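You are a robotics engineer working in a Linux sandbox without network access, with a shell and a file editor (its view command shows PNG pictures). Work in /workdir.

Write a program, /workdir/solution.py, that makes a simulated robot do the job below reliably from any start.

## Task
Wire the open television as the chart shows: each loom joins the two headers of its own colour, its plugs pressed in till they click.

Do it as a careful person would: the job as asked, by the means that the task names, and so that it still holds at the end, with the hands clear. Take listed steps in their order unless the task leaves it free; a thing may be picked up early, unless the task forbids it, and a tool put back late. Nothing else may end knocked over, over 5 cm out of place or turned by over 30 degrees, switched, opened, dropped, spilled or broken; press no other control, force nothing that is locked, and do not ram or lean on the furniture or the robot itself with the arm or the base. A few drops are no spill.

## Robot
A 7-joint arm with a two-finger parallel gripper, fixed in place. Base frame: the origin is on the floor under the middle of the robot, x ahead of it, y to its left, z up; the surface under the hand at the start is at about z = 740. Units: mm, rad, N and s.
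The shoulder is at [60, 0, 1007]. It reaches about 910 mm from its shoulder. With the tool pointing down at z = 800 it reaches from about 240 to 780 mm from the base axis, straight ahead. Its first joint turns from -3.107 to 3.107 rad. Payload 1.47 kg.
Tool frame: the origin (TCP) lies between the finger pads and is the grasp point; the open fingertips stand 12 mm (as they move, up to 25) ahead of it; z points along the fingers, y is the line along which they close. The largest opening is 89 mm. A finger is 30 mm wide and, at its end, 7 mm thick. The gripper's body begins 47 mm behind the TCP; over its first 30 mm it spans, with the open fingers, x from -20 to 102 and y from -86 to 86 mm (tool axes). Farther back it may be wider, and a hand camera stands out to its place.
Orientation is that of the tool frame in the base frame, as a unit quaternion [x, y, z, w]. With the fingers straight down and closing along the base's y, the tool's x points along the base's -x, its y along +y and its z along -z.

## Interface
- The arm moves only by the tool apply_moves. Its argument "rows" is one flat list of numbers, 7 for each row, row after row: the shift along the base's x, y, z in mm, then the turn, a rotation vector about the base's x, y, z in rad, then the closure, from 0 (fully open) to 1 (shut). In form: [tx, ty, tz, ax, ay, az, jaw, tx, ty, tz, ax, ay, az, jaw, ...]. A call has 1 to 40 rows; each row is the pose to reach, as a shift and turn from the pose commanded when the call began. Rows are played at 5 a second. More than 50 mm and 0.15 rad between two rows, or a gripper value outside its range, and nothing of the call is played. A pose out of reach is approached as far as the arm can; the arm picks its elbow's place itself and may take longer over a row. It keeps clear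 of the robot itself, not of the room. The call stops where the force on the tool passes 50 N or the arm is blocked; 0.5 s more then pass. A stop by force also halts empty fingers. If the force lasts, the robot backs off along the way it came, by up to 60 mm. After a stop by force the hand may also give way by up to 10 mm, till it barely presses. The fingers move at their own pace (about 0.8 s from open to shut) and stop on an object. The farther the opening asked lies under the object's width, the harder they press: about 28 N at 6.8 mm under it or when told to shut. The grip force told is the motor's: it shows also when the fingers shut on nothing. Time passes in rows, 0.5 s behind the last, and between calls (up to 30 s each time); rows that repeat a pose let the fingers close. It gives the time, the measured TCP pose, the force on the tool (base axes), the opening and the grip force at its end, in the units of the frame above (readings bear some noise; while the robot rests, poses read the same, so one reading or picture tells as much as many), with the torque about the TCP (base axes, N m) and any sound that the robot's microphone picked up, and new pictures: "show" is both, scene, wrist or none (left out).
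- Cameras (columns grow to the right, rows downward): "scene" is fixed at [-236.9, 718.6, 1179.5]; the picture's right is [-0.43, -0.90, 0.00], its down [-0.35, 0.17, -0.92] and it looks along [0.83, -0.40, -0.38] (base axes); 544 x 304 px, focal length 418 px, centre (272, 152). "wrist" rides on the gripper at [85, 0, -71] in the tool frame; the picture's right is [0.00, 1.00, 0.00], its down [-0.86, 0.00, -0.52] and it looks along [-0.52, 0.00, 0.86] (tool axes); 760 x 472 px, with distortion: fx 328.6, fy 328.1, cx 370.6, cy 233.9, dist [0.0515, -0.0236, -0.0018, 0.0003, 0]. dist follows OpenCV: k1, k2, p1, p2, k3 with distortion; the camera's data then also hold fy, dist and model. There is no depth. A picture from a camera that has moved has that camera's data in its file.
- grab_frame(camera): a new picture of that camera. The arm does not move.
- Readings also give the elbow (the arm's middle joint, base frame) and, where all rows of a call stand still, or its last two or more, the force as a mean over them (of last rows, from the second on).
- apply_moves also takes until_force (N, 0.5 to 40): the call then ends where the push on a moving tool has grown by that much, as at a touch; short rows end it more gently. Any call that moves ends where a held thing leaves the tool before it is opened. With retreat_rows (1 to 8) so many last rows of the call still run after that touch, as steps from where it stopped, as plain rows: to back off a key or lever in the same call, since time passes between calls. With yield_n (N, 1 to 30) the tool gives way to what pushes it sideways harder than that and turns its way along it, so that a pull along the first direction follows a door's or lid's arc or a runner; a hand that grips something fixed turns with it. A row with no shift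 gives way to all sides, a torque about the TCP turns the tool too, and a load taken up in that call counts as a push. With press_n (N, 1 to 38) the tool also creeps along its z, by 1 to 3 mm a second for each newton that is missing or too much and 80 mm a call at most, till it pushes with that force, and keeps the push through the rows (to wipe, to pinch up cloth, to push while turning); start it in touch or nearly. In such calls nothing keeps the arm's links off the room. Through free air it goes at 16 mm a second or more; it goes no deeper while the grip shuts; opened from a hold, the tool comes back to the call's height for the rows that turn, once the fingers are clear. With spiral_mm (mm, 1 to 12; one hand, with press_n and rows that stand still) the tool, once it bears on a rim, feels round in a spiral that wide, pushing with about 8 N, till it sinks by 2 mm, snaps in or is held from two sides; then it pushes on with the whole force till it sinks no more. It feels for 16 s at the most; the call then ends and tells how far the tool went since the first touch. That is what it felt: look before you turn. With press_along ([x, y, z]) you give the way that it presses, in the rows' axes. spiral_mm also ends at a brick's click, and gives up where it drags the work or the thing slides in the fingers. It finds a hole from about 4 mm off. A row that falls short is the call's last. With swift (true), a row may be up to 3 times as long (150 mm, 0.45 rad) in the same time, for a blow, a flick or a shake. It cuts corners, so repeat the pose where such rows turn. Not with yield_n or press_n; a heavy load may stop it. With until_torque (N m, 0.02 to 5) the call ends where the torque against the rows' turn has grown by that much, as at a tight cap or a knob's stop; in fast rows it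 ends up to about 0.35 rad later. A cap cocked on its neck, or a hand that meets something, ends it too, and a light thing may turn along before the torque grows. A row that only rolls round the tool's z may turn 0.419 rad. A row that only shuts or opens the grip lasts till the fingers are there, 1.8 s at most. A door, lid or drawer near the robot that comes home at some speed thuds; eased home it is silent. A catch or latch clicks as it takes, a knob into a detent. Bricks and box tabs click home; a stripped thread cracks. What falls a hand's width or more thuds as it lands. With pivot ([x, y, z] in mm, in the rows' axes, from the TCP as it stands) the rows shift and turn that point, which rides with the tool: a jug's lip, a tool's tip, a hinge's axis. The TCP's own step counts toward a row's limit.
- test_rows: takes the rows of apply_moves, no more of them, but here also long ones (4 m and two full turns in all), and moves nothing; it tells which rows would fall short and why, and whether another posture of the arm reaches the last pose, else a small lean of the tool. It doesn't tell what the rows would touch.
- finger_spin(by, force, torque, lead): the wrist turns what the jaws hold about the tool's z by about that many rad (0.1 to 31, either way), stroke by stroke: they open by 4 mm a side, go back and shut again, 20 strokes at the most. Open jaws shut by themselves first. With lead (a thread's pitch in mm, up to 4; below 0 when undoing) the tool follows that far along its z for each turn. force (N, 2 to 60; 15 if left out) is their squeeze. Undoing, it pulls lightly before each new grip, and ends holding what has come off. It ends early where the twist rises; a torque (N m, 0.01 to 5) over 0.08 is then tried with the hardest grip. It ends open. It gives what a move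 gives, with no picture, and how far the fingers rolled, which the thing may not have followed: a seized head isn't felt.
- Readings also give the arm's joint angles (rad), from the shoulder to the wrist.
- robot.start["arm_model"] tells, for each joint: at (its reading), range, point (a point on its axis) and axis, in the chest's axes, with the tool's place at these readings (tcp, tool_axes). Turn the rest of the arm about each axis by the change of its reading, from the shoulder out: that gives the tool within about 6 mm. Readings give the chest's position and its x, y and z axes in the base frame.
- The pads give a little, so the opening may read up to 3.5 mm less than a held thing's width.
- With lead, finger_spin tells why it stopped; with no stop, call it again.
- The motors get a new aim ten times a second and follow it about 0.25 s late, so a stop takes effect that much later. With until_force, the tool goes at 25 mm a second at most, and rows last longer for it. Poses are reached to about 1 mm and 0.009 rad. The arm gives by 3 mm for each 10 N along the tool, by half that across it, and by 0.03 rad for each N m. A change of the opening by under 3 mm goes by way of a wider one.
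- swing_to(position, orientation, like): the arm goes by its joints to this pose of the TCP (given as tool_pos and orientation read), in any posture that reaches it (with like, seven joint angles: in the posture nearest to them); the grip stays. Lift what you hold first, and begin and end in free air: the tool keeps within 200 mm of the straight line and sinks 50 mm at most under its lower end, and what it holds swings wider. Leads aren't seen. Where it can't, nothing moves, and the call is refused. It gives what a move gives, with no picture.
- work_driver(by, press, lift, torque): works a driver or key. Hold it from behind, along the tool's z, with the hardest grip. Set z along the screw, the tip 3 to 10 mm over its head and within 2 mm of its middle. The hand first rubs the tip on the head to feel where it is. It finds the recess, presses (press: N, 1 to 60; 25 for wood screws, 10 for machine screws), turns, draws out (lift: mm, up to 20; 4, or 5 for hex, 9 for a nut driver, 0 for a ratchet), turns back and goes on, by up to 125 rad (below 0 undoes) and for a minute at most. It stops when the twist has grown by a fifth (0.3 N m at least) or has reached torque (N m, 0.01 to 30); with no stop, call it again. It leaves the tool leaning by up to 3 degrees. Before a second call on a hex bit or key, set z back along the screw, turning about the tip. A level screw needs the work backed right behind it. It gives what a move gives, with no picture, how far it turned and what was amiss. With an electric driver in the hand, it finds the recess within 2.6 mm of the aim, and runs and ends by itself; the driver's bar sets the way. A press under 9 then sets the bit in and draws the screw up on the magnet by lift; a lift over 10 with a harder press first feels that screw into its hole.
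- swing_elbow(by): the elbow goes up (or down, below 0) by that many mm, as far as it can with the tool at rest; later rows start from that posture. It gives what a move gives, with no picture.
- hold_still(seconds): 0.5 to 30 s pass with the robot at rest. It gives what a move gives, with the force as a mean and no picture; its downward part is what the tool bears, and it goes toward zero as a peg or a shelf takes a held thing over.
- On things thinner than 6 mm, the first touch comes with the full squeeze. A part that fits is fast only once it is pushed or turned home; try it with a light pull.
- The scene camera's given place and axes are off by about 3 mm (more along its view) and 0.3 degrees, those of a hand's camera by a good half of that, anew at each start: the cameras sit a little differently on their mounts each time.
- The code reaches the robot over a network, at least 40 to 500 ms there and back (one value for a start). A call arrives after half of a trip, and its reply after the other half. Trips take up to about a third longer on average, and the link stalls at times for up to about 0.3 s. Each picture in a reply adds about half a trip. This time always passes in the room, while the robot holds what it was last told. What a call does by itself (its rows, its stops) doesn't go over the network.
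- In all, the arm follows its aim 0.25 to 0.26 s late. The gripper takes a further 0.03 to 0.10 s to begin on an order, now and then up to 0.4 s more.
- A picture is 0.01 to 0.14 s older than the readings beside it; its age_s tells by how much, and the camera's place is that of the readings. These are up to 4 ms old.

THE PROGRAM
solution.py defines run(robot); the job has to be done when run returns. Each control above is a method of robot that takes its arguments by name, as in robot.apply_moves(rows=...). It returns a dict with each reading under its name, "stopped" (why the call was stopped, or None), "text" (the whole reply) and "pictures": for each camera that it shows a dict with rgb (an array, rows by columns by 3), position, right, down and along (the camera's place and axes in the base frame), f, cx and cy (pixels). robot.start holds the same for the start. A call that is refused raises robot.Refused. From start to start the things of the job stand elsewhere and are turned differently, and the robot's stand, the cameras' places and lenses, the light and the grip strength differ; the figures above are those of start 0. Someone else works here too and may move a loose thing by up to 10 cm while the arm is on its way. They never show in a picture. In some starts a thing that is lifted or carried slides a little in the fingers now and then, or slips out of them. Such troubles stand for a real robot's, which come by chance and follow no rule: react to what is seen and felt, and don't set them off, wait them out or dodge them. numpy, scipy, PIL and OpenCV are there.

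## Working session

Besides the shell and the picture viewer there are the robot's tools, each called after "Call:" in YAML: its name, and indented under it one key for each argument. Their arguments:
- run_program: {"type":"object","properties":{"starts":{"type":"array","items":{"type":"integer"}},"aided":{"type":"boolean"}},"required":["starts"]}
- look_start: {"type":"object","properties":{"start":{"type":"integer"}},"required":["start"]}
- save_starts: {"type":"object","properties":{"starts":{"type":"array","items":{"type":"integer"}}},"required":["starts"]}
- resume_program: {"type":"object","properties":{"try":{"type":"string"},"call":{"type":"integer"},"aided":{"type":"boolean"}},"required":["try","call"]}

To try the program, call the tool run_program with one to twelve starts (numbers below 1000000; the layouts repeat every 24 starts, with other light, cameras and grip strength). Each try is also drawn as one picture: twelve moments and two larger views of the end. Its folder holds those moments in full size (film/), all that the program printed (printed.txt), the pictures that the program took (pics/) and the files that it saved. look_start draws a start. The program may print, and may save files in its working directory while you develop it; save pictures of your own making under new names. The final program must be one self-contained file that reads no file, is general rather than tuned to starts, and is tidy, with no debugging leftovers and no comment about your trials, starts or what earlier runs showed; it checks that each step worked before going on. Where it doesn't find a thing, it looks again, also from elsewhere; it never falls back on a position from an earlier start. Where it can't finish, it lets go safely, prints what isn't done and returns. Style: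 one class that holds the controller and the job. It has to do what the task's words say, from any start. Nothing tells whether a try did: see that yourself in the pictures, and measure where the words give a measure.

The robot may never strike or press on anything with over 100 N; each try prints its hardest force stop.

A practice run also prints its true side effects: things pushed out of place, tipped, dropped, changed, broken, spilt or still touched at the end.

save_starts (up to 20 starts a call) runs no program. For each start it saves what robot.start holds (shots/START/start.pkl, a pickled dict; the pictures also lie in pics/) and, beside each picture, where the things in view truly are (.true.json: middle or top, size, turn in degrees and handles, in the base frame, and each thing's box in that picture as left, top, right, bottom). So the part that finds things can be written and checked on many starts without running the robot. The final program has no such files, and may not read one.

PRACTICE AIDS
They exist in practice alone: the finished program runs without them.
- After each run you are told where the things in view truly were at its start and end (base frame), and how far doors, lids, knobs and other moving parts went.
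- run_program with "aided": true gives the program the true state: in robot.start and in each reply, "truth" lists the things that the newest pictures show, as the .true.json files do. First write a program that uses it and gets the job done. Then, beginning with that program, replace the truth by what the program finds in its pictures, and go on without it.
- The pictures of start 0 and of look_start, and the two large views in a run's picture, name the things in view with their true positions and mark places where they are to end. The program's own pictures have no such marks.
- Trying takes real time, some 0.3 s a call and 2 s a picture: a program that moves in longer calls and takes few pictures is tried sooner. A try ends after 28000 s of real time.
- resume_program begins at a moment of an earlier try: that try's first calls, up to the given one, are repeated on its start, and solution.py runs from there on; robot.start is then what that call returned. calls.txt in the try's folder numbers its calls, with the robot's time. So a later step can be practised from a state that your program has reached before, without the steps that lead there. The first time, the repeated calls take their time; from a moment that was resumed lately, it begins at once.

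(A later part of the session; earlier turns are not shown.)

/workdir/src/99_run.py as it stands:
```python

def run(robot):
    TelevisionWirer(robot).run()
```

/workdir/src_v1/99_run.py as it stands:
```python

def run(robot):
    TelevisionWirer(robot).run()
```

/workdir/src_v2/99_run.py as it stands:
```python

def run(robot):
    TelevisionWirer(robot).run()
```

```bash
cd /workdir && ls && cat build.sh && wc -l src/*.py
```

```text
at.py
ba.py
ba0.pkl
build.sh
calls.py
core.py
core16.py
dev.py
dv.py
ed.py
gr.py
land.py
lib0.py
lk.py
mont.py
pics
pr.sh
py
pz.py
rg.py
rg2.py
runs
shots
solution.py
src
src_v1
src_v2
st.py
start0
sv.py
t1.py
v
vt.py
#!/bin/bash
cat src/[1-8]*.py > core.py
if [ "$1" = dev ]; then cat core.py dev.py > solution.py; else cat core.py src/99_run.py > solution.py; fi
python -c "import ast;ast.parse(open('solution.py').read())" && wc -l solution.py
   73 src/10_head.py
  109 src/20_geom.py
   42 src/25_hand.py
  125 src/30_pic.py
   90 src/35_colour.py
  121 src/40_plug.py
  114 src/45_lead.py
   51 src/50_grip.py
   62 src/55_rod.py
  242 src/60_ctrl.py
   90 src/65_know.py
  207 src/70_plan.py
  155 src/75_act.py
   58 src/80_job.py
    3 src/99_run.py
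 1542 total
```

```bash
cd /workdir && cat src/10_head.py src/20_geom.py src/25_hand.py src/30_pic.py src/35_colour.py
```

```text
"""Wire the open television: plug each loom into the two headers of its own colour.

Lengths are in mm, angles in rad and poses are 4 x 4 matrices. Once the television is found, all is
told in the bench frame: its origin is on the table under the middle of the set, x runs along the
set's long side, y points to the chart and z up. In a plug's frame x runs along its width, the lead
leaves along y and the nose points along -z.
"""
import itertools
from collections import Counter
from types import SimpleNamespace

import cv2
import numpy as np
from scipy import ndimage
from scipy.optimize import least_squares
from scipy.spatial import cKDTree
from scipy.spatial.transform import Rotation

# The parts.
WIDTH = {"yellow": 14, "blue": 24, "white": 24, "orange": 18, "green": 14, "red": 14}
HEADERS = {
    "yellow": ((135, -12), (78, -94)),
    "blue": ((-12, 92), (52, 38)),
    "white": ((-52, -22), (40, -12)),
    "orange": ((130, 40), (0, -92)),
    "green": ((70, -52), (-78, -92)),
    "red": ((-140, 92), (-52, 34)),
}
LENGTH = {"yellow": 202, "blue": 191, "white": 191, "orange": 272, "green": 252, "red": 202}
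# For each colour: four hues in degrees between which it fades in and out, and its least saturation.
HUES = {"yellow": (35, 41, 56, 66, 0.55), "blue": (202, 212, 232, 245, 0.46), "orange": (8, 14, 24, 29, 0.6),
        "green": (105, 118, 145, 165, 0.35), "red": (-25, -10, 7, 13, 0.47)}
MAT_COLOUR, STEEL_WARMTH = np.array([0.39, 0.45, 0.51]), -0.075
LEAD_RADIUS, LEAD_STEP, LEAD_ROOT = 1.8, 4.0, np.array([0.0, 4.5, 6.0])
PLUG_WEIGHT, LEAD_WEIGHT = 2e-4, 5e-7  # of a plug and of 1 mm of lead, over the lead's bending stiffness
BODY = np.array([0.0, 0.0, 3.0])
TABLE_Z, MAT_Z, BOARD_Z, RIM_Z, SEAT_Z = 740.0, 7.0, 24.0, 33.0, 37.0
MAT, PLATE = (-450, 450, -160, 160), (-190, 190, -118, 118)
GREEN_BOARDS = ((20, 165, -66, 59), (-170, -100, 77, 107), (-52, 80, 77, 107), (-38, 38, -104, -80))
POWER_BOARD = (-166, -32, -55, 61)
TRANSFORMER, LABEL = (-126, -98, -6, 20), (-442, -358, -158, -136)
FIXED_PARTS = (
    (*MAT, MAT_Z), (*PLATE, 20), (*POWER_BOARD, BOARD_Z), *((*board, BOARD_Z) for board in GREEN_BOARDS),
    (*TRANSFORMER, 40), (-146, -114, 35, 48, 40), (-116, -84, -44, -32, 40), (-150, -134, -29, -13, 40),
    (-162, -153, 30, 46, 34), (-156, -140, 1, 17, 31), (-98, -90, 39, 47, 34), (-90, -82, -3, 19, 34),
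    (81, 107, -7, 18, 31), (128, 158, -59, -37, 31),
    (-168, -62, -109, -78, 24), (-163, -103, -105, -83, 31), (-139, -124, -101, -85, 37),
    (62, 168, -109, -78, 24), (103, 163, -105, -83, 31), (124, 139, -101, -85, 37),
    *((x - 22, x + 22, side * y - 14, side * y + 14, 15) for side in (1, -1)
      for x, y in ((-390, 104), (-320, 99), (-250, 99), (250, 104), (320, 129), (390, 139))),
    *((x - WIDTH[colour] / 2 - 1.5, x + WIDTH[colour] / 2 + 1.5, y - 6, y + 6, RIM_Z)
      for colour in HEADERS for x, y in HEADERS[colour]),
)
# The table, the chart that leans on it and the wall behind, in the table's own frame.
TABLE, WALL_Y = (-488, 488, -233, 233), 250.0
CHART_HALF, CHART_FOOT, CHART_SLOPE, CHART_TOP = 207.0, 169.0, 4.5, 330.0
# Where looms are sought: at the table's ends, then all over it from nearer.
ZONES = ((-480, -190, -200, 200), (190, 480, -200, 200), (-220, 220, -230, 0), (-220, 220, 0, 200),
         *((*xs, *ys) for xs in ((-490, -200), (200, 490)) for ys in ((-230, 10), (10, 250))),
         (0, 190, -110, 110), (-190, 0, -110, 110))
RELIEF_HALF = (700, 400)

# The robot.
SHOULDER = np.array([60.0, 0.0, 1007.0])
UPPER_ARM, FOREARM, WRIST_OFFSET, HAND_LENGTH = 297.7, 351.2, 76.0, 247.0
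REACH = 643.0
TIP, STAND_OFF, HOVER = 25.0, 40.0, 40.0
FULL_OPENING = 89.0
TOUCH, TUG, PRESS = 3.5, 3.5, 21.0
DOWN = np.diag([1.0, -1.0, -1.0])
UP = np.array([0.0, 0.0, 1.0])


# ---------------------------------------------------------------------------------------- geometry

def unit(v):
    return v / np.maximum(np.linalg.norm(v, axis=-1, keepdims=True), 1e-9)


def dot(a, b):
    return (a * b).sum(-1)


def wrap(angle):
    return (angle + np.pi) % (2 * np.pi) - np.pi


def ramp(x, zero, one):
    return np.clip((x - zero) / (one - zero), 0, 1)


def grid(*axes):
    """All combinations of the values given, one in each row."""
    return np.stack(np.meshgrid(*axes, indexing="ij"), -1).reshape(-1, len(axes)).astype(float)


def rings(radii, count):
    """The level shift of zero, then so many shifts round each circle."""
    radius, angle = grid(radii, np.arange(count) * 2 * np.pi / count).T
    return np.vstack([np.zeros(3), np.column_stack([radius * np.cos(angle), radius * np.sin(angle), 0 * angle])])


def rot(vector):
    vector = np.asarray(vector, float)
    return Rotation.from_rotvec(vector.reshape(-1, 3)).as_matrix().reshape(vector.shape + (3,))


def about(axis, angle):
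    return rot(np.multiply.outer(angle, np.eye(3)["xyz".index(axis)]))


def rotvec(matrix):
    return Rotation.from_matrix(matrix.reshape(-1, 3, 3)).as_rotvec().reshape(matrix.shape[:-1])


def pose(turn=None, place=(0, 0, 0)):
    turn = np.eye(3) if turn is None else turn
    place = np.asarray(place, float)
    out = np.zeros(np.broadcast_shapes(turn.shape[:-2], place.shape[:-1]) + (4, 4))
    out[..., :3, :3], out[..., :3, 3], out[..., 3, 3] = turn, place, 1
    return out


def inverse(frame):
    return np.linalg.inv(frame)


def carry(frame, points):
    """Points given in a frame (or in each of many), told in the frame's parent."""
    points = np.asarray(points, float)
    place = frame[..., None, :3, 3] if points.ndim > 1 else frame[..., :3, 3]
    return points @ np.swapaxes(frame[..., :3, :3], -1, -2) + place


def shifted(frame, shift):
    return pose(place=shift) @ frame


def apart(frame, other):
    return np.linalg.norm(frame[..., :3, 3] - other[..., :3, 3], axis=-1)


def askew(frame, other):
    return np.linalg.norm(rotvec(frame[..., :3, :3] @ np.swapaxes(other[..., :3, :3], -1, -2)), axis=-1)


def lean_of(tool):
    return np.arccos(np.clip(-tool[..., 2, 2], -1, 1))


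def lean_and_heading(tool):
    """A tool's turn as a lean (rotation vector) that follows a turn about the vertical."""
    lean = unit(np.cross(-UP, tool[..., :3, 2])) * lean_of(tool)[..., None]
    level = rot(-lean) @ tool[..., :3, :3]
    return lean, np.arctan2(level[..., 1, 0], level[..., 0, 0])


def tool_turn(lean, heading):
    return rot(lean) @ about("z", heading) @ DOWN


def inside(points, box, margin=0.0):
    x, y = points[..., 0], points[..., 1]
    return (x > box[0] - margin) & (x < box[1] + margin) & (y > box[2] - margin) & (y < box[3] + margin)


def arm_posture(tool, shoulder):
    """With the elbow up: the distance from the shoulder to the wrist, and the last joint's angle."""
    along = tool[..., :3, 2]
    flange = tool[..., :3, 3] - HAND_LENGTH * along - shoulder
    forearm = flange
    for _ in range(3):
        offset = unit(forearm - dot(forearm, along)[..., None] * along)
        wrist = flange - WRIST_OFFSET * offset
        span, out = np.linalg.norm(wrist, axis=-1, keepdims=True), unit(wrist)
        run = (span ** 2 + FOREARM ** 2 - UPPER_ARM ** 2) / (2 * span)
        rise = np.sqrt(np.maximum(FOREARM ** 2 - run ** 2, 0))
        forearm = run * out - rise * unit(UP - out[..., 2:] * out)
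    across = tool[..., :3, 0]
    return span[..., 0], np.arctan2(dot(np.cross(offset, across), along), dot(offset, across))


def finger_sections(opening):
    """One finger as boxes in the tool frame: half width in x, then the spans in y and in z."""
    tip = np.interp(opening, (24, 40, 60, FULL_OPENING), (TIP, 24.0, 20.7, 12.3))
    pad = opening / 2
    return ((15, pad, pad + 7, tip - 21, tip), (15, pad, pad + 13, tip - 43, tip - 21),
            (19, pad, pad + 18, tip - 60, tip - 43), (19, pad, pad + 36, tip - 75, tip - 60))


def hand_points(opening):
    """Points on the underside of the fingers, the gripper's body and the camera (tool frame)."""
    parts = []
    for index, (half, inner, outer, _, front) in enumerate(finger_sections(opening)):
        across = np.linspace(-half, half, 3 if index else 11)
        parts += [grid(across, (-outer, outer) if index else (-outer, -inner, inner, outer), (front,))]
    parts += [grid((-20, 20), (-opening / 2 - 45, opening / 2 + 45), (-47,)),
              grid((-42, 42), (-70, 70), (-80, -150)), grid((-60, 60), (-60, 60), (-250,)),
              grid((65, 102), (-25, 25), (-52,)), grid((116,), (-25, 25), (-80, -105))]
    return np.vstack(parts)


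def fixed_relief(table, margin):
    """The heights of the fixed things in cells of 1 mm, with a margin round the chart and the wall."""
    cells = level_patch((0, 0, 0), *RELIEF_HALF, 1)
    relief = np.zeros(cells.shape[:2], np.float32)
    for *box, height in FIXED_PARTS:
        relief = np.maximum(relief, height * inside(cells, box))
    x, y, _ = np.moveaxis(carry(inverse(table), cells), 2, 0)
    chart = np.clip((y + margin / 2 - CHART_FOOT) * CHART_SLOPE, 0, CHART_TOP) * (abs(x) < CHART_HALF + margin)
    return np.maximum(relief, np.where(y + margin > WALL_Y, 1000, chart)).astype(np.float32)


def height_at(relief, points):
    cell = np.clip(np.rint(points[..., :2]).astype(int) + RELIEF_HALF, 0, 2 * np.array(RELIEF_HALF))
    return relief[cell[..., 1], cell[..., 0]]


def clearance(relief, tools, points):
    """For each tool pose, how high the lowest of the given tool points stands over the relief."""
    placed = carry(tools, points)
    return (placed[..., 2] - height_at(relief, placed)).min(-1)


# ---------------------------------------------------------------------------------------- pictures

def make_view(picture, frame):
    """A picture freed of its lens's distortion, with its camera's pose told in the given frame."""
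    lens = np.array([[picture["f"], 0, picture["cx"]],
                     [0, picture.get("fy", picture["f"]), picture["cy"]], [0, 0, 1]], float)
    rgb = np.asarray(picture["rgb"], np.float32)
    maps = cv2.initUndistortRectifyMap(lens, np.array(picture.get("dist", np.zeros(5)), float), None,
                                       lens, rgb.shape[1::-1], cv2.CV_32FC1)
    rgb = cv2.remap(rgb, *maps, cv2.INTER_CUBIC, borderMode=cv2.BORDER_REPLICATE)
    seen = cv2.remap(np.ones(rgb.shape[:2], np.float32), *maps, cv2.INTER_NEAREST)
    axes = np.array([picture["right"], picture["down"], picture["along"]], float).T
    given = pose(Rotation.from_matrix(axes).as_matrix(), picture["position"])
    return SimpleNamespace(rgb=np.clip(cv2.GaussianBlur(rgb, (0, 0), 0.5), 0, 255), seen=seen,
                           lens=lens, camera=inverse(frame) @ given)


def project(view, points):
    local = (points - view.camera[:3, 3]) @ (view.camera[:3, :3] @ view.lens.T)
    return local[..., :2] / np.maximum(local[..., 2:], 1e-3)


def sample(image, pixels):
    """An image's values at any array of pixel places; zero outside it."""
    flat = np.clip(pixels, -9, 9999).reshape(-1, 2).astype(np.float32)
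    block = np.zeros((-(-len(flat) // 1024) * 1024, 2), np.float32)
    block[:len(flat)] = flat
    values = cv2.remap(image, block.reshape(-1, 1024, 2), None, cv2.INTER_LINEAR)
    return values.reshape((-1,) + image.shape[2:])[:len(flat)].reshape(pixels.shape[:-1] + image.shape[2:])


def showing(views, place):
    """Those of the views in which a place and its near surroundings lie."""
    near = place + grid(*[(-7, 7)] * 3)
    return [view for view in views if sample(view.seen, project(view, near)).mean() > 0.8]


def level_patch(centre, half_x, half_y, step):
    """A level grid of points round a centre; rows follow y and columns x."""
    nx, ny = round(half_x / step), round(half_y / step)
    x, y = np.meshgrid(np.arange(-nx, nx + 1) * step, np.arange(-ny, ny + 1) * step)
    return np.stack([x, y, 0 * x], -1) + np.asarray(centre, float)


def hsv(rgb):
    return cv2.split(cv2.cvtColor(rgb.astype(np.float32) / 255, cv2.COLOR_RGB2HSV))


def find_set(views, centre, span, step, headings):
    """The television's pose that best explains the green and orange boards in view, and how well."""
    floor = level_patch((*centre, BOARD_Z), span + 240, span + 240, step)
    found, weight = 0, 0
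    for view in views:
        hue, sat, val = hsv(view.rgb)
        green = ramp(abs(hue - 112), 45, 30) * ramp(sat, 0.2, 0.4) * ramp(val, 0.08, 0.15)
        orange = ramp(abs(hue - 30), 16, 10) * ramp(sat, 0.55, 0.72) * ramp(val, 0.15, 0.25)
        pixels = project(view, floor)
        seen = sample(view.seen, pixels)[..., None]
        found = found + sample(np.dstack([green, orange]), pixels) * seen
        weight = weight + seen
    found = (found / np.maximum(weight, 1)).astype(np.float32)
    window = level_patch((0, 0, 0), 240, 240, step)
    best = (-1.0, None)
    for heading in headings:
        local = window @ about("z", heading)
        body = inside(local, (-200, 200, -130, 130))
        parts = sum(inside(local, box) for box in GREEN_BOARDS), inside(local, POWER_BOARD)
        model = np.dstack([part / part.sum() - (body > part) / (body > part).sum() for part in parts])
        score = cv2.matchTemplate(found, (model * (0.7, 0.3)).astype(np.float32), cv2.TM_CCORR)
        row, column = np.array(np.unravel_index(score.argmax(), score.shape)) + len(window) // 2
        if score.max() > best[0]:
            best = score.max(), pose(about("z", heading), (*floor[row, column, :2], 0))
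    return best


def find_table(views):
    """The table's pose at which the warm colour of its wood ends all along its outline."""
    x, y = TABLE[1::2]
    right = np.array([(x, -y, 0), (x, y, 0), (CHART_HALF, y, 0), (CHART_HALF, CHART_FOOT + 2, 0)])
    corners = np.vstack([right, right[::-1] * (-1, 1, 1), right[:1]])
    sides = [np.linspace(a, b, 2 + int(np.linalg.norm(b - a) / 25))[1:-1] for a, b in zip(corners, corners[1:])]
    inward = np.vstack([0 * side + unit(np.cross(UP, side[1] - side[0])) for side in sides])
    best = np.zeros(3)
    for span, band in ((48, 8), (9, 3), (2, 2)):
        trials = best + grid(*[np.linspace(-span, span, 13)] * 3)
        frames, score = pose(about("z", trials[:, 2] / 800), trials * (1, 1, 0)), 0
        bands = [carry(frames, np.vstack(sides) + side * band / 2 * inward) for side in (1, -1)]
        for view in views:
            warmth = cv2.blur(np.log((view.rgb[..., 0] + 10) / (view.rgb[..., 2] + 10)), (band, band))
            within, without = (sample(np.dstack([warmth, view.seen]), project(view, points)) for points in bands)
            score += (np.clip(within - without, -0.1, 0.8)[..., 0] * ((within * without)[..., 1] > 0.99)).sum(1)
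        best = trials[score.argmax()]
    return frames[score.argmax()]


def rim_match(view, colour, place, span, step):
    """How well a header's rim fits the view for each shift of its place; None if it is out of sight."""
    half_x, half_y = WIDTH[colour] / 2 + 3, 7.5
    model = level_patch((0, 0, 0), half_x, half_y, step)
    extra = round(span / step) * step
    pixels = project(view, level_patch((*place, RIM_Z), *(model[-1, -1, :2] + extra), step))
    if sample(view.seen, project(view, model + (*place, RIM_Z))).min() < 0.9:
        return None
    patch = np.log(sample(view.rgb, pixels) + 15)
    x, y = abs(model[..., 0]) - WIDTH[colour] / 2, abs(model[..., 1])
    inner, outer = np.maximum(x + 1.8, y - 2.8), np.maximum(x - 1.05, y - 5.55)
    score = 0
    for depth, sign in ((inner, 1), (outer, -1)):
        step_up = sign * depth * np.exp(-(depth / max(0.6, 1.5 * step)) ** 2)
        ends = x + 4.6 > y
        for side in (ends & (model[..., 0] > 0), ends & (model[..., 0] < 0),
                     ~ends & (model[..., 1] > 0), ~ends & (model[..., 1] < 0)):
            high, low = np.maximum(step_up, 0) * side, np.maximum(-step_up, 0) * side
            kernel = (high / high.sum() - low / low.sum()).astype(np.float32)
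            jump = np.array([cv2.matchTemplate(layer, kernel, cv2.TM_CCORR) for layer in cv2.split(patch)])
            size = jump.mean(0) if sign > 0 else np.sqrt((jump ** 2).mean(0))
            score = score + size / (abs(size) + 0.2) / 8
    return score


def peak(score, step):
    """The shift (x, y) at which a square map of scores is highest."""
    return (np.array(np.unravel_index(score.argmax(), score.shape))[::-1] - len(score) // 2) * step


def mat_colour(views):
    """The colour that the mat has in the views."""
    places = np.vstack([grid(np.arange(-200, 201, 10), (-145, 145), (MAT_Z,)),
                        grid((-260, -230, 230, 260), np.arange(-70, 71, 10), (MAT_Z,))])
    pixels = [project(view, places) for view in views]
    return np.median(np.vstack([sample(view.rgb, at)[sample(view.seen, at) > 0.9]
                                for view, at in zip(views, pixels)]), 0)


def develop(view, balance, table):
    """Add to a view its edges, its dark specks and each pixel's likeness to each loom."""
    rgb = view.rgb - np.maximum(view.rgb - 205, 0) - 50 * np.log(1 - np.maximum(view.rgb - 205, 0) / 52)
    rgb *= balance
    places = grid(np.arange(-440, 441, 8), np.arange(-150, 151, 8), (MAT_Z,))
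    boards = inside(places, GREEN_BOARDS[0], -5) | inside(places, POWER_BOARD, -5)
    places[boards, 2] = BOARD_Z
    pixels = project(view, places[boards | ~inside(places, PLATE, 15)])
    levels = sample(rgb[..., 1], pixels)[sample(view.seen, pixels) > 0.9]
    rgb *= MAT_COLOUR[1] / max(np.percentile(levels if len(levels) > 30 else rgb[..., 1], 60), 1e-3)
    logs = np.log(rgb + 0.08)
    dx, dy = cv2.Scharr(logs, -1, 1, 0) / 32, cv2.Scharr(logs, -1, 0, 1) / 32
    size = np.sqrt((dx * dx + dy * dy).mean(2)) + 1e-6
    ridge = cv2.dilate(size, np.ones((3, 3)))
    view.edges = (np.dstack([(dx * dx - dy * dy).mean(2), 2 * (dx * dy).mean(2), size * size])
                  * (view.seen / (ridge * (ridge + 0.05)))[..., None])
    view.specks = ramp(cv2.morphologyEx(logs.max(2), cv2.MORPH_BLACKHAT, np.ones((9, 9))), 0.1, 0.6)
    view.room = 1 - covered(view, [(*TABLE[:3], CHART_FOOT, 0), (TABLE[0], -CHART_HALF, *TABLE[2:], 0),
                                   (CHART_HALF, *TABLE[1:], 0)], table)
    view.likeness = {colour: (255 * np.array(likeness(view, rgb, colour))).astype(np.uint8) for colour in WIDTH}
    view.clues = {}


def covered(view, boxes, frame=np.eye(4)):
    """A mask of the pixels that show any of the upright boxes (spans in x, y and z)."""
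    mask = np.zeros(view.seen.shape, np.float32)
    for box in boxes:
        points = carry(frame, grid(np.linspace(*box[:2], 25), np.linspace(*box[2:4], 13), box[4:]))
        points = points[dot(points - view.camera[:3, 3], view.camera[:3, 2]) > 10]
        if len(points) > 2:
            cv2.fillConvexPoly(mask, cv2.convexHull(np.rint(project(view, points)).astype(np.int32)), 1)
    return mask


def likeness(view, rgb, colour):
    """For each pixel from 0 to 1: whether it may be of the colour, and whether it surely is a loom's."""
    hue, sat, val = hsv(rgb * 255)
    half = WIDTH[colour] / 2 + 1.7
    twins = [(x - half, x + half, y - 6.2, y + 6.2, BOARD_Z, RIM_Z) for x, y in HEADERS[colour]]
    doubt = covered(view, twins + [(*TRANSFORMER, BOARD_Z, 40)] * (colour == "yellow"))
    if colour == "white":
        red, green, blue = cv2.split(rgb / (val[..., None] + 1e-3))
        may = (ramp(red - blue, -0.16, -0.08) * ramp(red - blue, 0.36, 0.24)
               * ramp(abs(green - (red + blue) / 2), 0.2, 0.1) * ramp(val, 0.25, 0.4))
        steel = covered(view, [(-184, 184, -112, 112, 20)]) - covered(
            view, [(*board, BOARD_Z) for board in (POWER_BOARD, *GREEN_BOARDS)])
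        warmth = cv2.GaussianBlur(red - blue, (0, 0), 1)
        warmth -= np.median(np.r_[warmth[steel * may * view.seen > 0.5], np.full(3000, STEEL_WARMTH)])
        room = view.room * ramp(cv2.blur(may, (91, 91)), 0.2, 0.4)
        doubt += np.maximum(steel, 0) * ramp(warmth, 0.05, 0.02) + room + covered(view, [(*LABEL, MAT_Z)])
    else:
        first, low, high, last, least = HUES[colour]
        hue = (hue - first + 60) % 360 + first - 60
        may = ramp(hue, first, low) * ramp(hue, last, high) * ramp(sat, least - 0.1, least + 0.05)
        may *= ramp(val, 0.08, 0.16)
        if colour == "green":
            doubt += covered(view, [(*board, 20, BOARD_Z) for board in GREEN_BOARDS]) * ramp(val, 0.65, 0.45)
    return may, may * ramp(doubt, 1, 0)


def clues(view, colour, blur):
    """Layers that speak for a loom's part: the pixels' colour, then the edges that border on it."""
    if colour not in view.clues:
        may, sure = view.likeness[colour] / np.float32(255)
        hidden = np.max([view.likeness[other][1] for other in WIDTH if other != colour], 0) / np.float32(255)
        view.clues = {colour: np.dstack([
            view.seen * (1.1 * sure - 0.1 - 0.9 * (1 - may) * (1 - 0.8 * hidden)),
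            view.edges * cv2.dilate(cv2.blur(may, (3, 3)), np.ones((5, 5)))[..., None]])}
    if blur not in view.clues:
        view.clues = {colour: view.clues[colour], blur: cv2.GaussianBlur(view.clues[colour], (0, 0), blur)}
        view.clues[blur][..., 1:] *= np.hypot(1, 1.2 * blur)
    return view.clues[blur]


def edge_support(values, run):
    """How strongly sampled clues show an edge that runs in the given direction of the picture."""
    x, y = run[..., 0], run[..., 1]
    aligned = (values[..., 1] * (y * y - x * x) - 2 * values[..., 2] * x * y) / (x * x + y * y + 1e-6)
    return np.maximum(1.4 * aligned - 0.4 * values[..., 3], 0)
```

```bash
cd /workdir && cat src/40_plug.py src/45_lead.py src/50_grip.py src/55_rod.py
```

```text
# ------------------------------------------------------------------------------------------- plugs

def box_samples(count):
    """For the three near faces and nine edges of a box seen from its positive corner: points on them."""
    along, inner = (np.arange(count) + 0.5) / count * 1.8 - 0.9, np.linspace(-0.68, 0.68, count - 1)
    faces = [np.roll(grid((1,), inner, inner), axis, 1) for axis in range(3)]
    edges = [np.roll(grid(along, (b,), (c,)), axis, 1) for axis in range(3) for b, c in ((1, -1), (-1, 1), (1, 1))]
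    return np.vstack(faces).astype(np.float32), np.vstack(edges).astype(np.float32)


def plug_boxes(colour):
    """The middle and the half sizes of a plug's body, its nose and the first bit of its lead."""
    half = WIDTH[colour] / 2
    return np.array([[(0, 0, 3), (half, 4.5, 7)], [(0, 0, -7), (half - 2, 2.6, 3)], [(0, 10, 6), (1.5, 3, 1.5)]],
                    np.float32)


def plug_corners(colour):
    return np.vstack([middle + half * grid(*[(-1, 1)] * 3) for middle, half in plug_boxes(colour)[:2]])


def plug_support(view, colour, poses, blur):
    """How well a plug at each of the poses explains the colours and the edges in a view."""
    turn = np.swapaxes(poses[:, :3, :3], 1, 2).astype(np.float32)
    offset = (poses[:, :3, 3] - view.camera[:3, 3]).astype(np.float32)
    to_pixels = (view.camera[:3, :3] @ view.lens.T).astype(np.float32)
    axes, origin = turn @ to_pixels, offset @ to_pixels
    sight = -unit(dot(turn, offset[:, None]))
    sight = np.where(sight < 0, sight - 1e-4, sight + 1e-4)[:, None]
    runs = axes[..., :2] - axes[..., 2:] * (origin[:, :2] / origin[:, 2:])[:, None]
    scale = view.lens[0, 0] / max(np.median(origin[:, 2]), 60)
    layers = clues(view, colour, max(round(2 * blur * scale), 1) / 2)
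    boxes = plug_boxes(colour)
    score = 0
    for index, (middle, half) in enumerate(boxes):
        faces, edges = BOX_SAMPLES[index > 0]
        points = middle + np.vstack([faces, edges]) * (half - 0.15) * np.sign(sight)
        pixels = points @ axes + origin[:, None]
        values = sample(layers, pixels[..., :2] / np.maximum(pixels[..., 2:], 1))
        if index:
            near, reach = (boxes[0, 0] - points) / sight, boxes[0, 1] / abs(sight)
            enter, leave = near - reach, near + reach
            values *= (np.maximum(np.maximum(enter[..., 0], enter[..., 1]), enter[..., 2]) - 0.5
                       > np.minimum(np.minimum(leave[..., 0], leave[..., 1]), leave[..., 2]))[..., None]
        colours = values[:, :len(faces), 0].reshape(len(poses), 3, -1).mean(2)
        lines = edge_support(values[:, len(faces):].reshape(len(poses), 3, -1, 4), runs[:, :, None]).mean(2)
        score += dot(colours, 4 * half.prod() / half * abs(sight[:, 0]))
        score += dot(lines, 24 * half * np.sqrt(abs(1 - sight[:, 0] ** 2)))
    boot = ((LEAD_ROOT + (0, 1, 0) + 2.2 * unit(sight * (1, 0, 1))) @ axes)[:, 0] + origin
    return (score / (20 * WIDTH[colour] + 130)
            + 0.08 * ramp(sight[:, 0, 1], -0.1, 0.2) * (sample(view.specks, boot[:, :2] / boot[:, 2:]) - 0.3))


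def plug_score(views, colour, poses, blur, relief):
    corners = carry(poses, plug_corners(colour))
    sunk = np.maximum((height_at(relief, corners) - corners[..., 2]).max(1) - 1, 0)
    support = sum(plug_support(view, colour, poses, blur) for view in views) / len(views)
    return support - 0.03 * sunk + 0.015 * (poses[:, 2, 2] - 1)


def climb(poses, score, random, spreads, brood=40):
    """Improve each pose by rounds of random steps, as wide in mm as the spreads say."""
    for spread in spreads:
        steps = random.normal(0, spread, (len(poses), brood, 6)) * random.uniform(0.3, 1.2, (len(poses), brood, 1))
        steps[:, 0] = 0
        trials = poses[:, None] @ pose(rot(steps[..., 3:] / 7), steps[..., :3])
        scores = score(trials.reshape(-1, 4, 4)).reshape(len(poses), brood)
        best = np.take_along_axis(steps, np.argsort(-scores)[:, :5, None], 1)
        step = (0.4, 0.25, 0.15, 0.1, 0.1) @ best
        poses = poses @ pose(rot(step[:, 3:] / 7), step[:, :3])
    scores = score(poses)
    order = np.argsort(-scores)
    return poses[order], scores[order]


def fit_plug(views, colour, seeds, relief, random):
    """The plug that best explains the views, sought from the given poses, and by how much it beats one turned over."""
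    views = showing(views, seeds[:, :3, 3].mean(0))
    if len(views) < 2:
        return SimpleNamespace(pose=seeds[0], score=0.0, margin=0.0)

    def at(blur):
        return lambda poses: plug_score(views, colour, poses, blur, relief)

    poses, _ = climb(climb(seeds, at(1.5), random, ())[0][:16], at(1.5), random, (1.8, 1.5, 1.2, 0.9), 24)
    flips = pose(Rotation.create_group("O").as_matrix(), 0.7 * BODY) @ pose(place=-0.7 * BODY)
    poses, _ = climb(poses[:6], at(0.8), random, (0.9, 0.7, 0.5))
    others = climb(poses[0] @ flips, at(0.8), random, (1.5, 1.1, 0.8), 24)[0][:8]
    poses, _ = climb(np.concatenate([poses[:3], others]), at(0.8), random, (0.7, 0.5, 0.4), 30)
    rivals = poses[askew(poses, poses[0]) > 0.7][:2]
    poses, scores = climb(np.concatenate([poses[:2], rivals]), at(0.4), random, (0.5, 0.4, 0.3, 0.25, 0.2, 0.15))
    return SimpleNamespace(pose=poses[0], score=scores[0],
                           margin=scores[0] - scores[askew(poses, poses[0]) > 0.7].max(initial=0))


def any_turn(place, random, count=1200):
    """Poses round a place: turned every way, and half of them nearly upright."""
    turns = Rotation.from_quat(random.normal(size=(count, 4))).as_matrix()
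    turns[::2] = rot(random.normal(0, 0.2, (count // 2, 3))) @ about("z", random.uniform(0, 2 * np.pi, count // 2))
    return pose(turns, place + random.normal(0, 1.2, (count, 3))) @ pose(place=(0, 0, -2))


def blobs(views, colour, box, relief, count):
    """The places in a box (spans in x and y) where all views show a lump of the colour."""
    ground = level_patch((np.mean(box[:2]), np.mean(box[2:]), 0), np.ptp(box[:2]) / 2, np.ptp(box[2:]) / 2, 3)
    cells = (ground + np.arange(4, 66, 3)[:, None, None, None] * UP).astype(np.float32)
    total, weight = 0, 0.5
    for view in views:
        scale = view.lens[0, 0] / max(dot(ground.mean((0, 1)) + 25 * UP - view.camera[:3, 3], view.camera[:3, 2]), 100)
        pixels = project(view, cells)
        seen = sample(view.seen, pixels)
        total = total + seen * np.log(0.55 + 0.45 * sample(clues(view, colour, round(3 * scale))[..., 0], pixels))
        weight = weight + seen
    score = np.exp((total - 0.5) / weight) * (cells[..., 2] > height_at(relief, cells) + 3) * (weight > 2.4)
    tops = (score == ndimage.maximum_filter(score, (9, 7, 7))) & (score > 0.4)
    return cells[tops][np.argsort(-score[tops])[:count]]


BOX_SAMPLES = box_samples(4), box_samples(3)


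# ------------------------------------------------------------------------------------------- leads

def lead_support(views, colour, points, runs):
    """How well a lead through each point, running the given way, explains the views: -1 to 1."""
    total, weight = 0, 0
    for view in views:
        sight = points - view.camera[:3, 3]
        scale = view.lens[0, 0] / max(dot(sight[0], view.camera[:3, 2]), 60)
        layers = clues(view, colour, max(round(0.7 * scale), 1))
        side = LEAD_RADIUS * unit(np.cross(runs, sight))
        pixels = project(view, np.stack([points, points + side, points - side, points + runs]))
        values = sample(layers, pixels[:3])
        flanks = edge_support(values[1:], pixels[3] - pixels[0])
        seen = sample(view.seen, pixels[0])
        total = total + np.maximum(0.6 * values[0, :, 0] + 0.6 * flanks.min(0) + 0.3 * flanks.mean(0), -0.4)
        weight = weight + seen
    return total / np.maximum(weight, 2)


def trace_lead(views, colour, relief, plug, other=None):
    """Follow the lead from a plug, to the other if that is known: its points and the support for each."""
    curves = np.vstack([rings((0.13,), 6), rings((0.28, 0.5), 8)[1:]])[:, :2]
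    kinks = np.vstack([curves, rings((0.8, 1.3), 10)[1:, :2]])
    points, runs, scores = carry(plug, LEAD_ROOT)[None], plug[None, :3, 1], np.zeros(1)
    body, half = plug_boxes(colour)[0]
    history = []
    for left in np.arange(LENGTH[colour] - LEAD_STEP, -LEAD_STEP / 2, -LEAD_STEP):
        at_root = not 18 < left < LENGTH[colour] - 22
        bends = kinks if at_root else curves
        effort = np.minimum(1.1 * dot(bends, bends), (0.3 if at_root else 1) * np.linalg.norm(bends, axis=1))
        side = unit(np.cross(runs, (0.01, 0.02, 1)))
        runs = unit(runs[:, None] + bends @ np.stack([side, np.cross(side, runs)], 1)).reshape(-1, 3)
        parents = np.repeat(np.arange(len(points)), len(bends))
        points = points[parents] + LEAD_STEP * runs
        support = lead_support(views, colour, points - LEAD_STEP / 2 * runs, runs)
        sunk = np.maximum(height_at(relief, points) - points[:, 2], 0) * inside(points, MAT)
        scores = (scores[:, None] - effort).ravel() + support - 0.2 * sunk - 0.1 * runs[:, 2] ** 2
        for end in (plug, other)[:1 + (other is not None)]:
            scores -= 0.8 * (abs(carry(inverse(end), points) - body) < half).all(1)
        if other is not None:
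            stub = min(left, 4)
            way = np.linalg.norm(points - carry(other, LEAD_ROOT + (0, stub, 0)), axis=1)
            scores -= 0.15 * np.maximum(way + stub - left - 2, 0)
        order = np.argsort(-scores)[:1500]
        cells = np.rint(np.column_stack([points[order] / 1.5, runs[order] * 3])) @ (307.0 ** np.arange(6))
        kept = order[np.sort(np.unique(cells, return_index=True)[1])[:150]]
        points, runs, scores = points[kept], runs[kept], scores[kept]
        history.append((points, support[kept], parents[kept]))
    path, index = [], 0
    for points, support, parents in history[::-1]:
        path.append((*points[index], support[index]))
        index = parents[index]
    path = np.array(path[::-1])
    return path[:, :3], path[:, 3]


def well_seen(support):
    """Which points of a traced lead can be trusted."""
    return ndimage.uniform_filter1d(support, 7) > 0.3


def plugs_at_end(lead, random, count=4000):
    """Poses that a plug may have at the end of a traced lead."""
    index = random.integers(len(lead) - 5, len(lead), count)
    back = unit(unit(lead[index - 2] - lead[index]) + random.normal(0, 1, (count, 3)) * random.choice((0.2, 0.6), (count, 1)))
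    up = UP + random.normal(0, 1, (count, 3)) * random.choice((0.25, 5), (count, 1))
    across = unit(np.cross(back, up))
    roots = lead[index] - back * random.uniform(0, 8, (count, 1))
    return pose(np.stack([across, back, np.cross(across, back)], -1), roots) @ pose(place=-LEAD_ROOT)


def find_loom(views, colour, box, seated, relief, random):
    """A loom's loose plugs and its lead, given the plugs that are seated; `sure` if all fits together."""
    found = []

    def consider(seeds):
        plug = fit_plug(views, colour, seeds, relief, random)
        if plug.score > 0.3 and all(apart(plug.pose, seat) > 11 for seat in seated):
            ranked = sorted(found + [plug], key=lambda one: -one.score)
            found[:] = [one for rank, one in enumerate(ranked)
                        if all(apart(one.pose, better.pose) > 11 for better in ranked[:rank])]

    def joined(plugs):
        ends = seated + [plug.pose for plug in plugs]
        lead, support = trace_lead(views, colour, relief, *ends)
        least = min([plug.score for plug in plugs] + [1])
        worst = ndimage.uniform_filter1d(support, 12).min()
        run = unit(lead[-1] - lead[-3])
        guess = pose(about("z", np.arctan2(run[0], -run[1])), lead[-1] + 4 * run)
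        score = least + 0.5 * support.mean() + 0.3 * worst
        sure = len(ends) == 2 and least > 0.42 and support.mean() > 0.4 and worst > 0 and score > 0.9
        return SimpleNamespace(plugs=ends[len(seated):], ends=(ends + [guess])[:2], lead=lead, support=support,
                               unclear=[plug.pose for plug in plugs if plug.margin < 0.035], score=score, sure=sure,
                               likely=sure or bool(seated) or score > 0.8 and not inside(lead[0], PLATE, 5))

    loose = 2 - len(seated)
    if not loose:
        return joined([])
    for place in blobs(views, colour, box, relief, 4):
        if all(np.linalg.norm(place - seat[:3, 3]) > 14 for seat in seated) and sum(
                plug.score > 0.75 for plug in found) < loose:
            consider(any_turn(place, random))
    if not seated and not found:
        return None
    best = joined(found[:loose])
    if best.sure and best.score > 1.2:
        return best
    first = found[:loose - 1]
    half = joined(first)
    consider(plugs_at_end(half.lead, random))
    whole = [joined(first + [plug]) for plug in found[:3] if all(apart(plug.pose, one.pose) > 11 for one in first)]
    return max([loom for loom in whole if loom.sure] or [half], key=lambda loom: loom.score)


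# ------------------------------------------------------------------------------------------- holds

def seat_pose(colour, header, way):
    """The pose of a plug that is home in a header, its lead toward the chart (way 0) or away (way 1)."""
    return pose(about("z", np.pi * way), (*HEADERS[colour][header], SEAT_Z))


def heading_of(plug):
    """The turn about the vertical that a plug would have if it were stood up the shortest way."""
    return np.arctan2(plug[..., 1, 0] - plug[..., 0, 1], plug[..., 0, 0] + plug[..., 1, 1])


def plug_points(colour, plug):
    return carry(plug, grid(np.linspace(-0.5, 0.5, 7) * WIDTH[colour], (-4.5, 0, 4.5), (-8, -4, 3, 10)))


def width_grips():
    """Ways to hold a plug by its narrow sides: the tool's pose in the plug's frame, and a cost for each."""
    side, pitch, shift, depth = grid((1, -1), np.radians(np.arange(-45, 46, 7.5)), np.arange(-9, 10, 3),
                                     (1, 3, 5.5)).T
    grips = (pose(about("x", pitch) @ about("z", side * np.pi / 2) @ DOWN, BODY)
             @ pose(place=np.column_stack([-shift, 0 * shift, depth - TIP])))
    face = carry(inverse(grips), BODY + grid((0,), np.linspace(-4, 4, 5), np.linspace(-6.5, 6.5, 14)))
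    held = ((abs(face[..., 0]) < 13) & (face[..., 2] < TIP)).mean(1)
    cost = 10 * np.maximum(0.7 - held, 0) + (shift / 9) ** 2 + 0.1 * abs(depth - 3)
    return grips, cost


def lead_picks(point, run):
    """Tool poses that pinch a lead at a point, and a cost for each."""
    across = unit(np.cross(run, UP))
    side, roll, pitch, depth = grid((0, np.pi), np.arange(-0.75, 0.8, 0.25), (-0.6, -0.3, 0, 0.3, 0.6), (1, 3, 5)).T
    turns = np.column_stack([run, across, np.cross(run, across)]) @ about("x", roll) @ about("y", pitch)
    picks = pose(turns @ about("z", side), point) @ pose(place=np.outer(depth - TIP, UP))
    return picks, 2 * ramp(depth, 4, 1) + abs(pitch)


def plug_gap(colour, place, points):
    """How far, seen from above, the points lie from a plug that stands square at a place."""
    return np.linalg.norm(np.maximum(abs(points[..., :2] - place) - (WIDTH[colour] / 2, 4.5), 0), axis=-1)


def finger_gap(tools, inner, opening, points):
    """For each tool pose, how far the points stay off the fingers as these come down and close in."""
    points = points[np.linalg.norm(points - carry(tools, (0, 0, TIP)).mean(0), axis=1) < 65]
    if not len(points):
        return np.full(len(tools), 50.0)
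    local = (points - tools[:, None, :3, 3]).astype(np.float32) @ tools[:, :3, :3].astype(np.float32)
    x, y, z = abs(local[..., 0]), abs(local[..., 1]), local[..., 2]
    return np.min([np.maximum(np.maximum(x - half, z - front), np.maximum(inner / 2 - y, y - outer)).min(1)
                   for half, _, outer, _, front in finger_sections(opening)[:3]], 0)


# ------------------------------------------------------------------------------- how a lead bends

def rest_shape(loom, plug):
    """A loom as a flat chain of links from one of its plugs to the other, in the first one's frame."""
    first, last = loom.ends
    joints = np.vstack([carry(first, [LEAD_ROOT * UP, LEAD_ROOT]), loom.lead[2:-2:3],
                        carry(last, [LEAD_ROOT, LEAD_ROOT * UP])])
    frame = plug[:3, :3] if plug[2, 2] < -0.5 else about("z", heading_of(plug))
    links = np.diff(joints[::1 if plug is first else -1], axis=0) @ frame
    links[0] = (0, LEAD_ROOT[1], 0)
    return unit(links * (1, 1, 0)) * np.linalg.norm(links, axis=1, keepdims=True)


def bend(links, pulls=None, ways=None):
    """Shapes of a loom held at its first plug: in each the lead's points, the far plug and the strain.

    The far plug is either pulled (by forces told in its own weight) or led along ways of poses.
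    """
    count, lengths = len(links), np.linalg.norm(links, axis=1)
    supple = np.r_[0, lengths[1:-1], 0]
    give = (supple[1:] + supple[:-1]) / 2
    differ = np.diff(np.eye(count), axis=0)
    free = slice(1, None if ways is None else -1)
    ease = np.zeros((count, count))
    ease[free, free] = np.linalg.inv((differ.T / give @ differ + 0.007 * np.eye(count))[free, free])
    far_plug = about("z", np.arctan2(links[-1, 1], links[-1, 0]) + np.pi / 2)
    turns = np.tile(np.eye(3), (len(pulls if ways is None else ways), count, 1, 1))
    for index in range(30 if ways is None else ways.shape[1]):
        if ways is not None:
            turns[:, -1] = ways[:, index, :3, :3] @ far_plug.T
        bent = dot(turns, links[:, None])
        kinks = rotvec(turns[:, 1:] @ np.swapaxes(turns[:, :-1], -1, -2))
        torques = -differ.T / give @ kinks
        if ways is None:
            forces = pulls[:, None] * (PLUG_WEIGHT + LEAD_WEIGHT * np.cumsum(supple[::-1])[::-1, None] * UP)
        else:
            miss = ways[:, index, :3, 3] - (bent + np.cross(ease @ torques, bent)).sum(1)
            spread = np.swapaxes(bent, 1, 2) @ ease @ bent
            yielding = (np.einsum("nii", spread)[:, None, None] + 100) * np.eye(3) - spread
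            forces = np.swapaxes(np.linalg.solve(yielding, miss[..., None]), 1, 2)
        steps = ease @ (torques + np.cross(bent, forces))
        turns = rot(steps / np.maximum(abs(steps).max((1, 2), keepdims=True) / 0.3, 1)) @ turns
    joints = np.cumsum(dot(turns, links[:, None]), 1)
    marks = np.interp(np.arange(LEAD_STEP, supple.sum() + 1, LEAD_STEP), np.cumsum(supple[:-1]), np.arange(count - 1))
    leads = np.maximum(1 - abs(marks[:, None] - np.arange(count)), 0) @ joints
    return leads, pose(turns[:, -1] @ far_plug, joints[:, -1]), dot(kinks, kinks) @ (1 / give)


def hanging_arc(links, pull=(0, 0, 0)):
    """Where the held plug is, seen from the far one, as that goes from lying under a pull to hanging."""
    borne = np.linspace(0, 1, 13)[:, None] ** 2
    return -bend(links, pulls=(1 - borne) * pull - borne * UP)[1][:, :3, 3]


def swing(anchor, start, goal, shares):
    """Places on a raised way from start to goal that goes round the seated plug rather than over it."""
    first, last = (complex(*(place - anchor)[:2]) for place in (start, goal))
    way = 0.9 * first * (last / (0.9 * first)) ** shares
    return np.column_stack([anchor[0] + way.real, np.minimum(anchor[1] + way.imag, max(start[1], 115)),
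                            SEAT_Z + HOVER + 20 * np.sin(np.pi * shares)])
```

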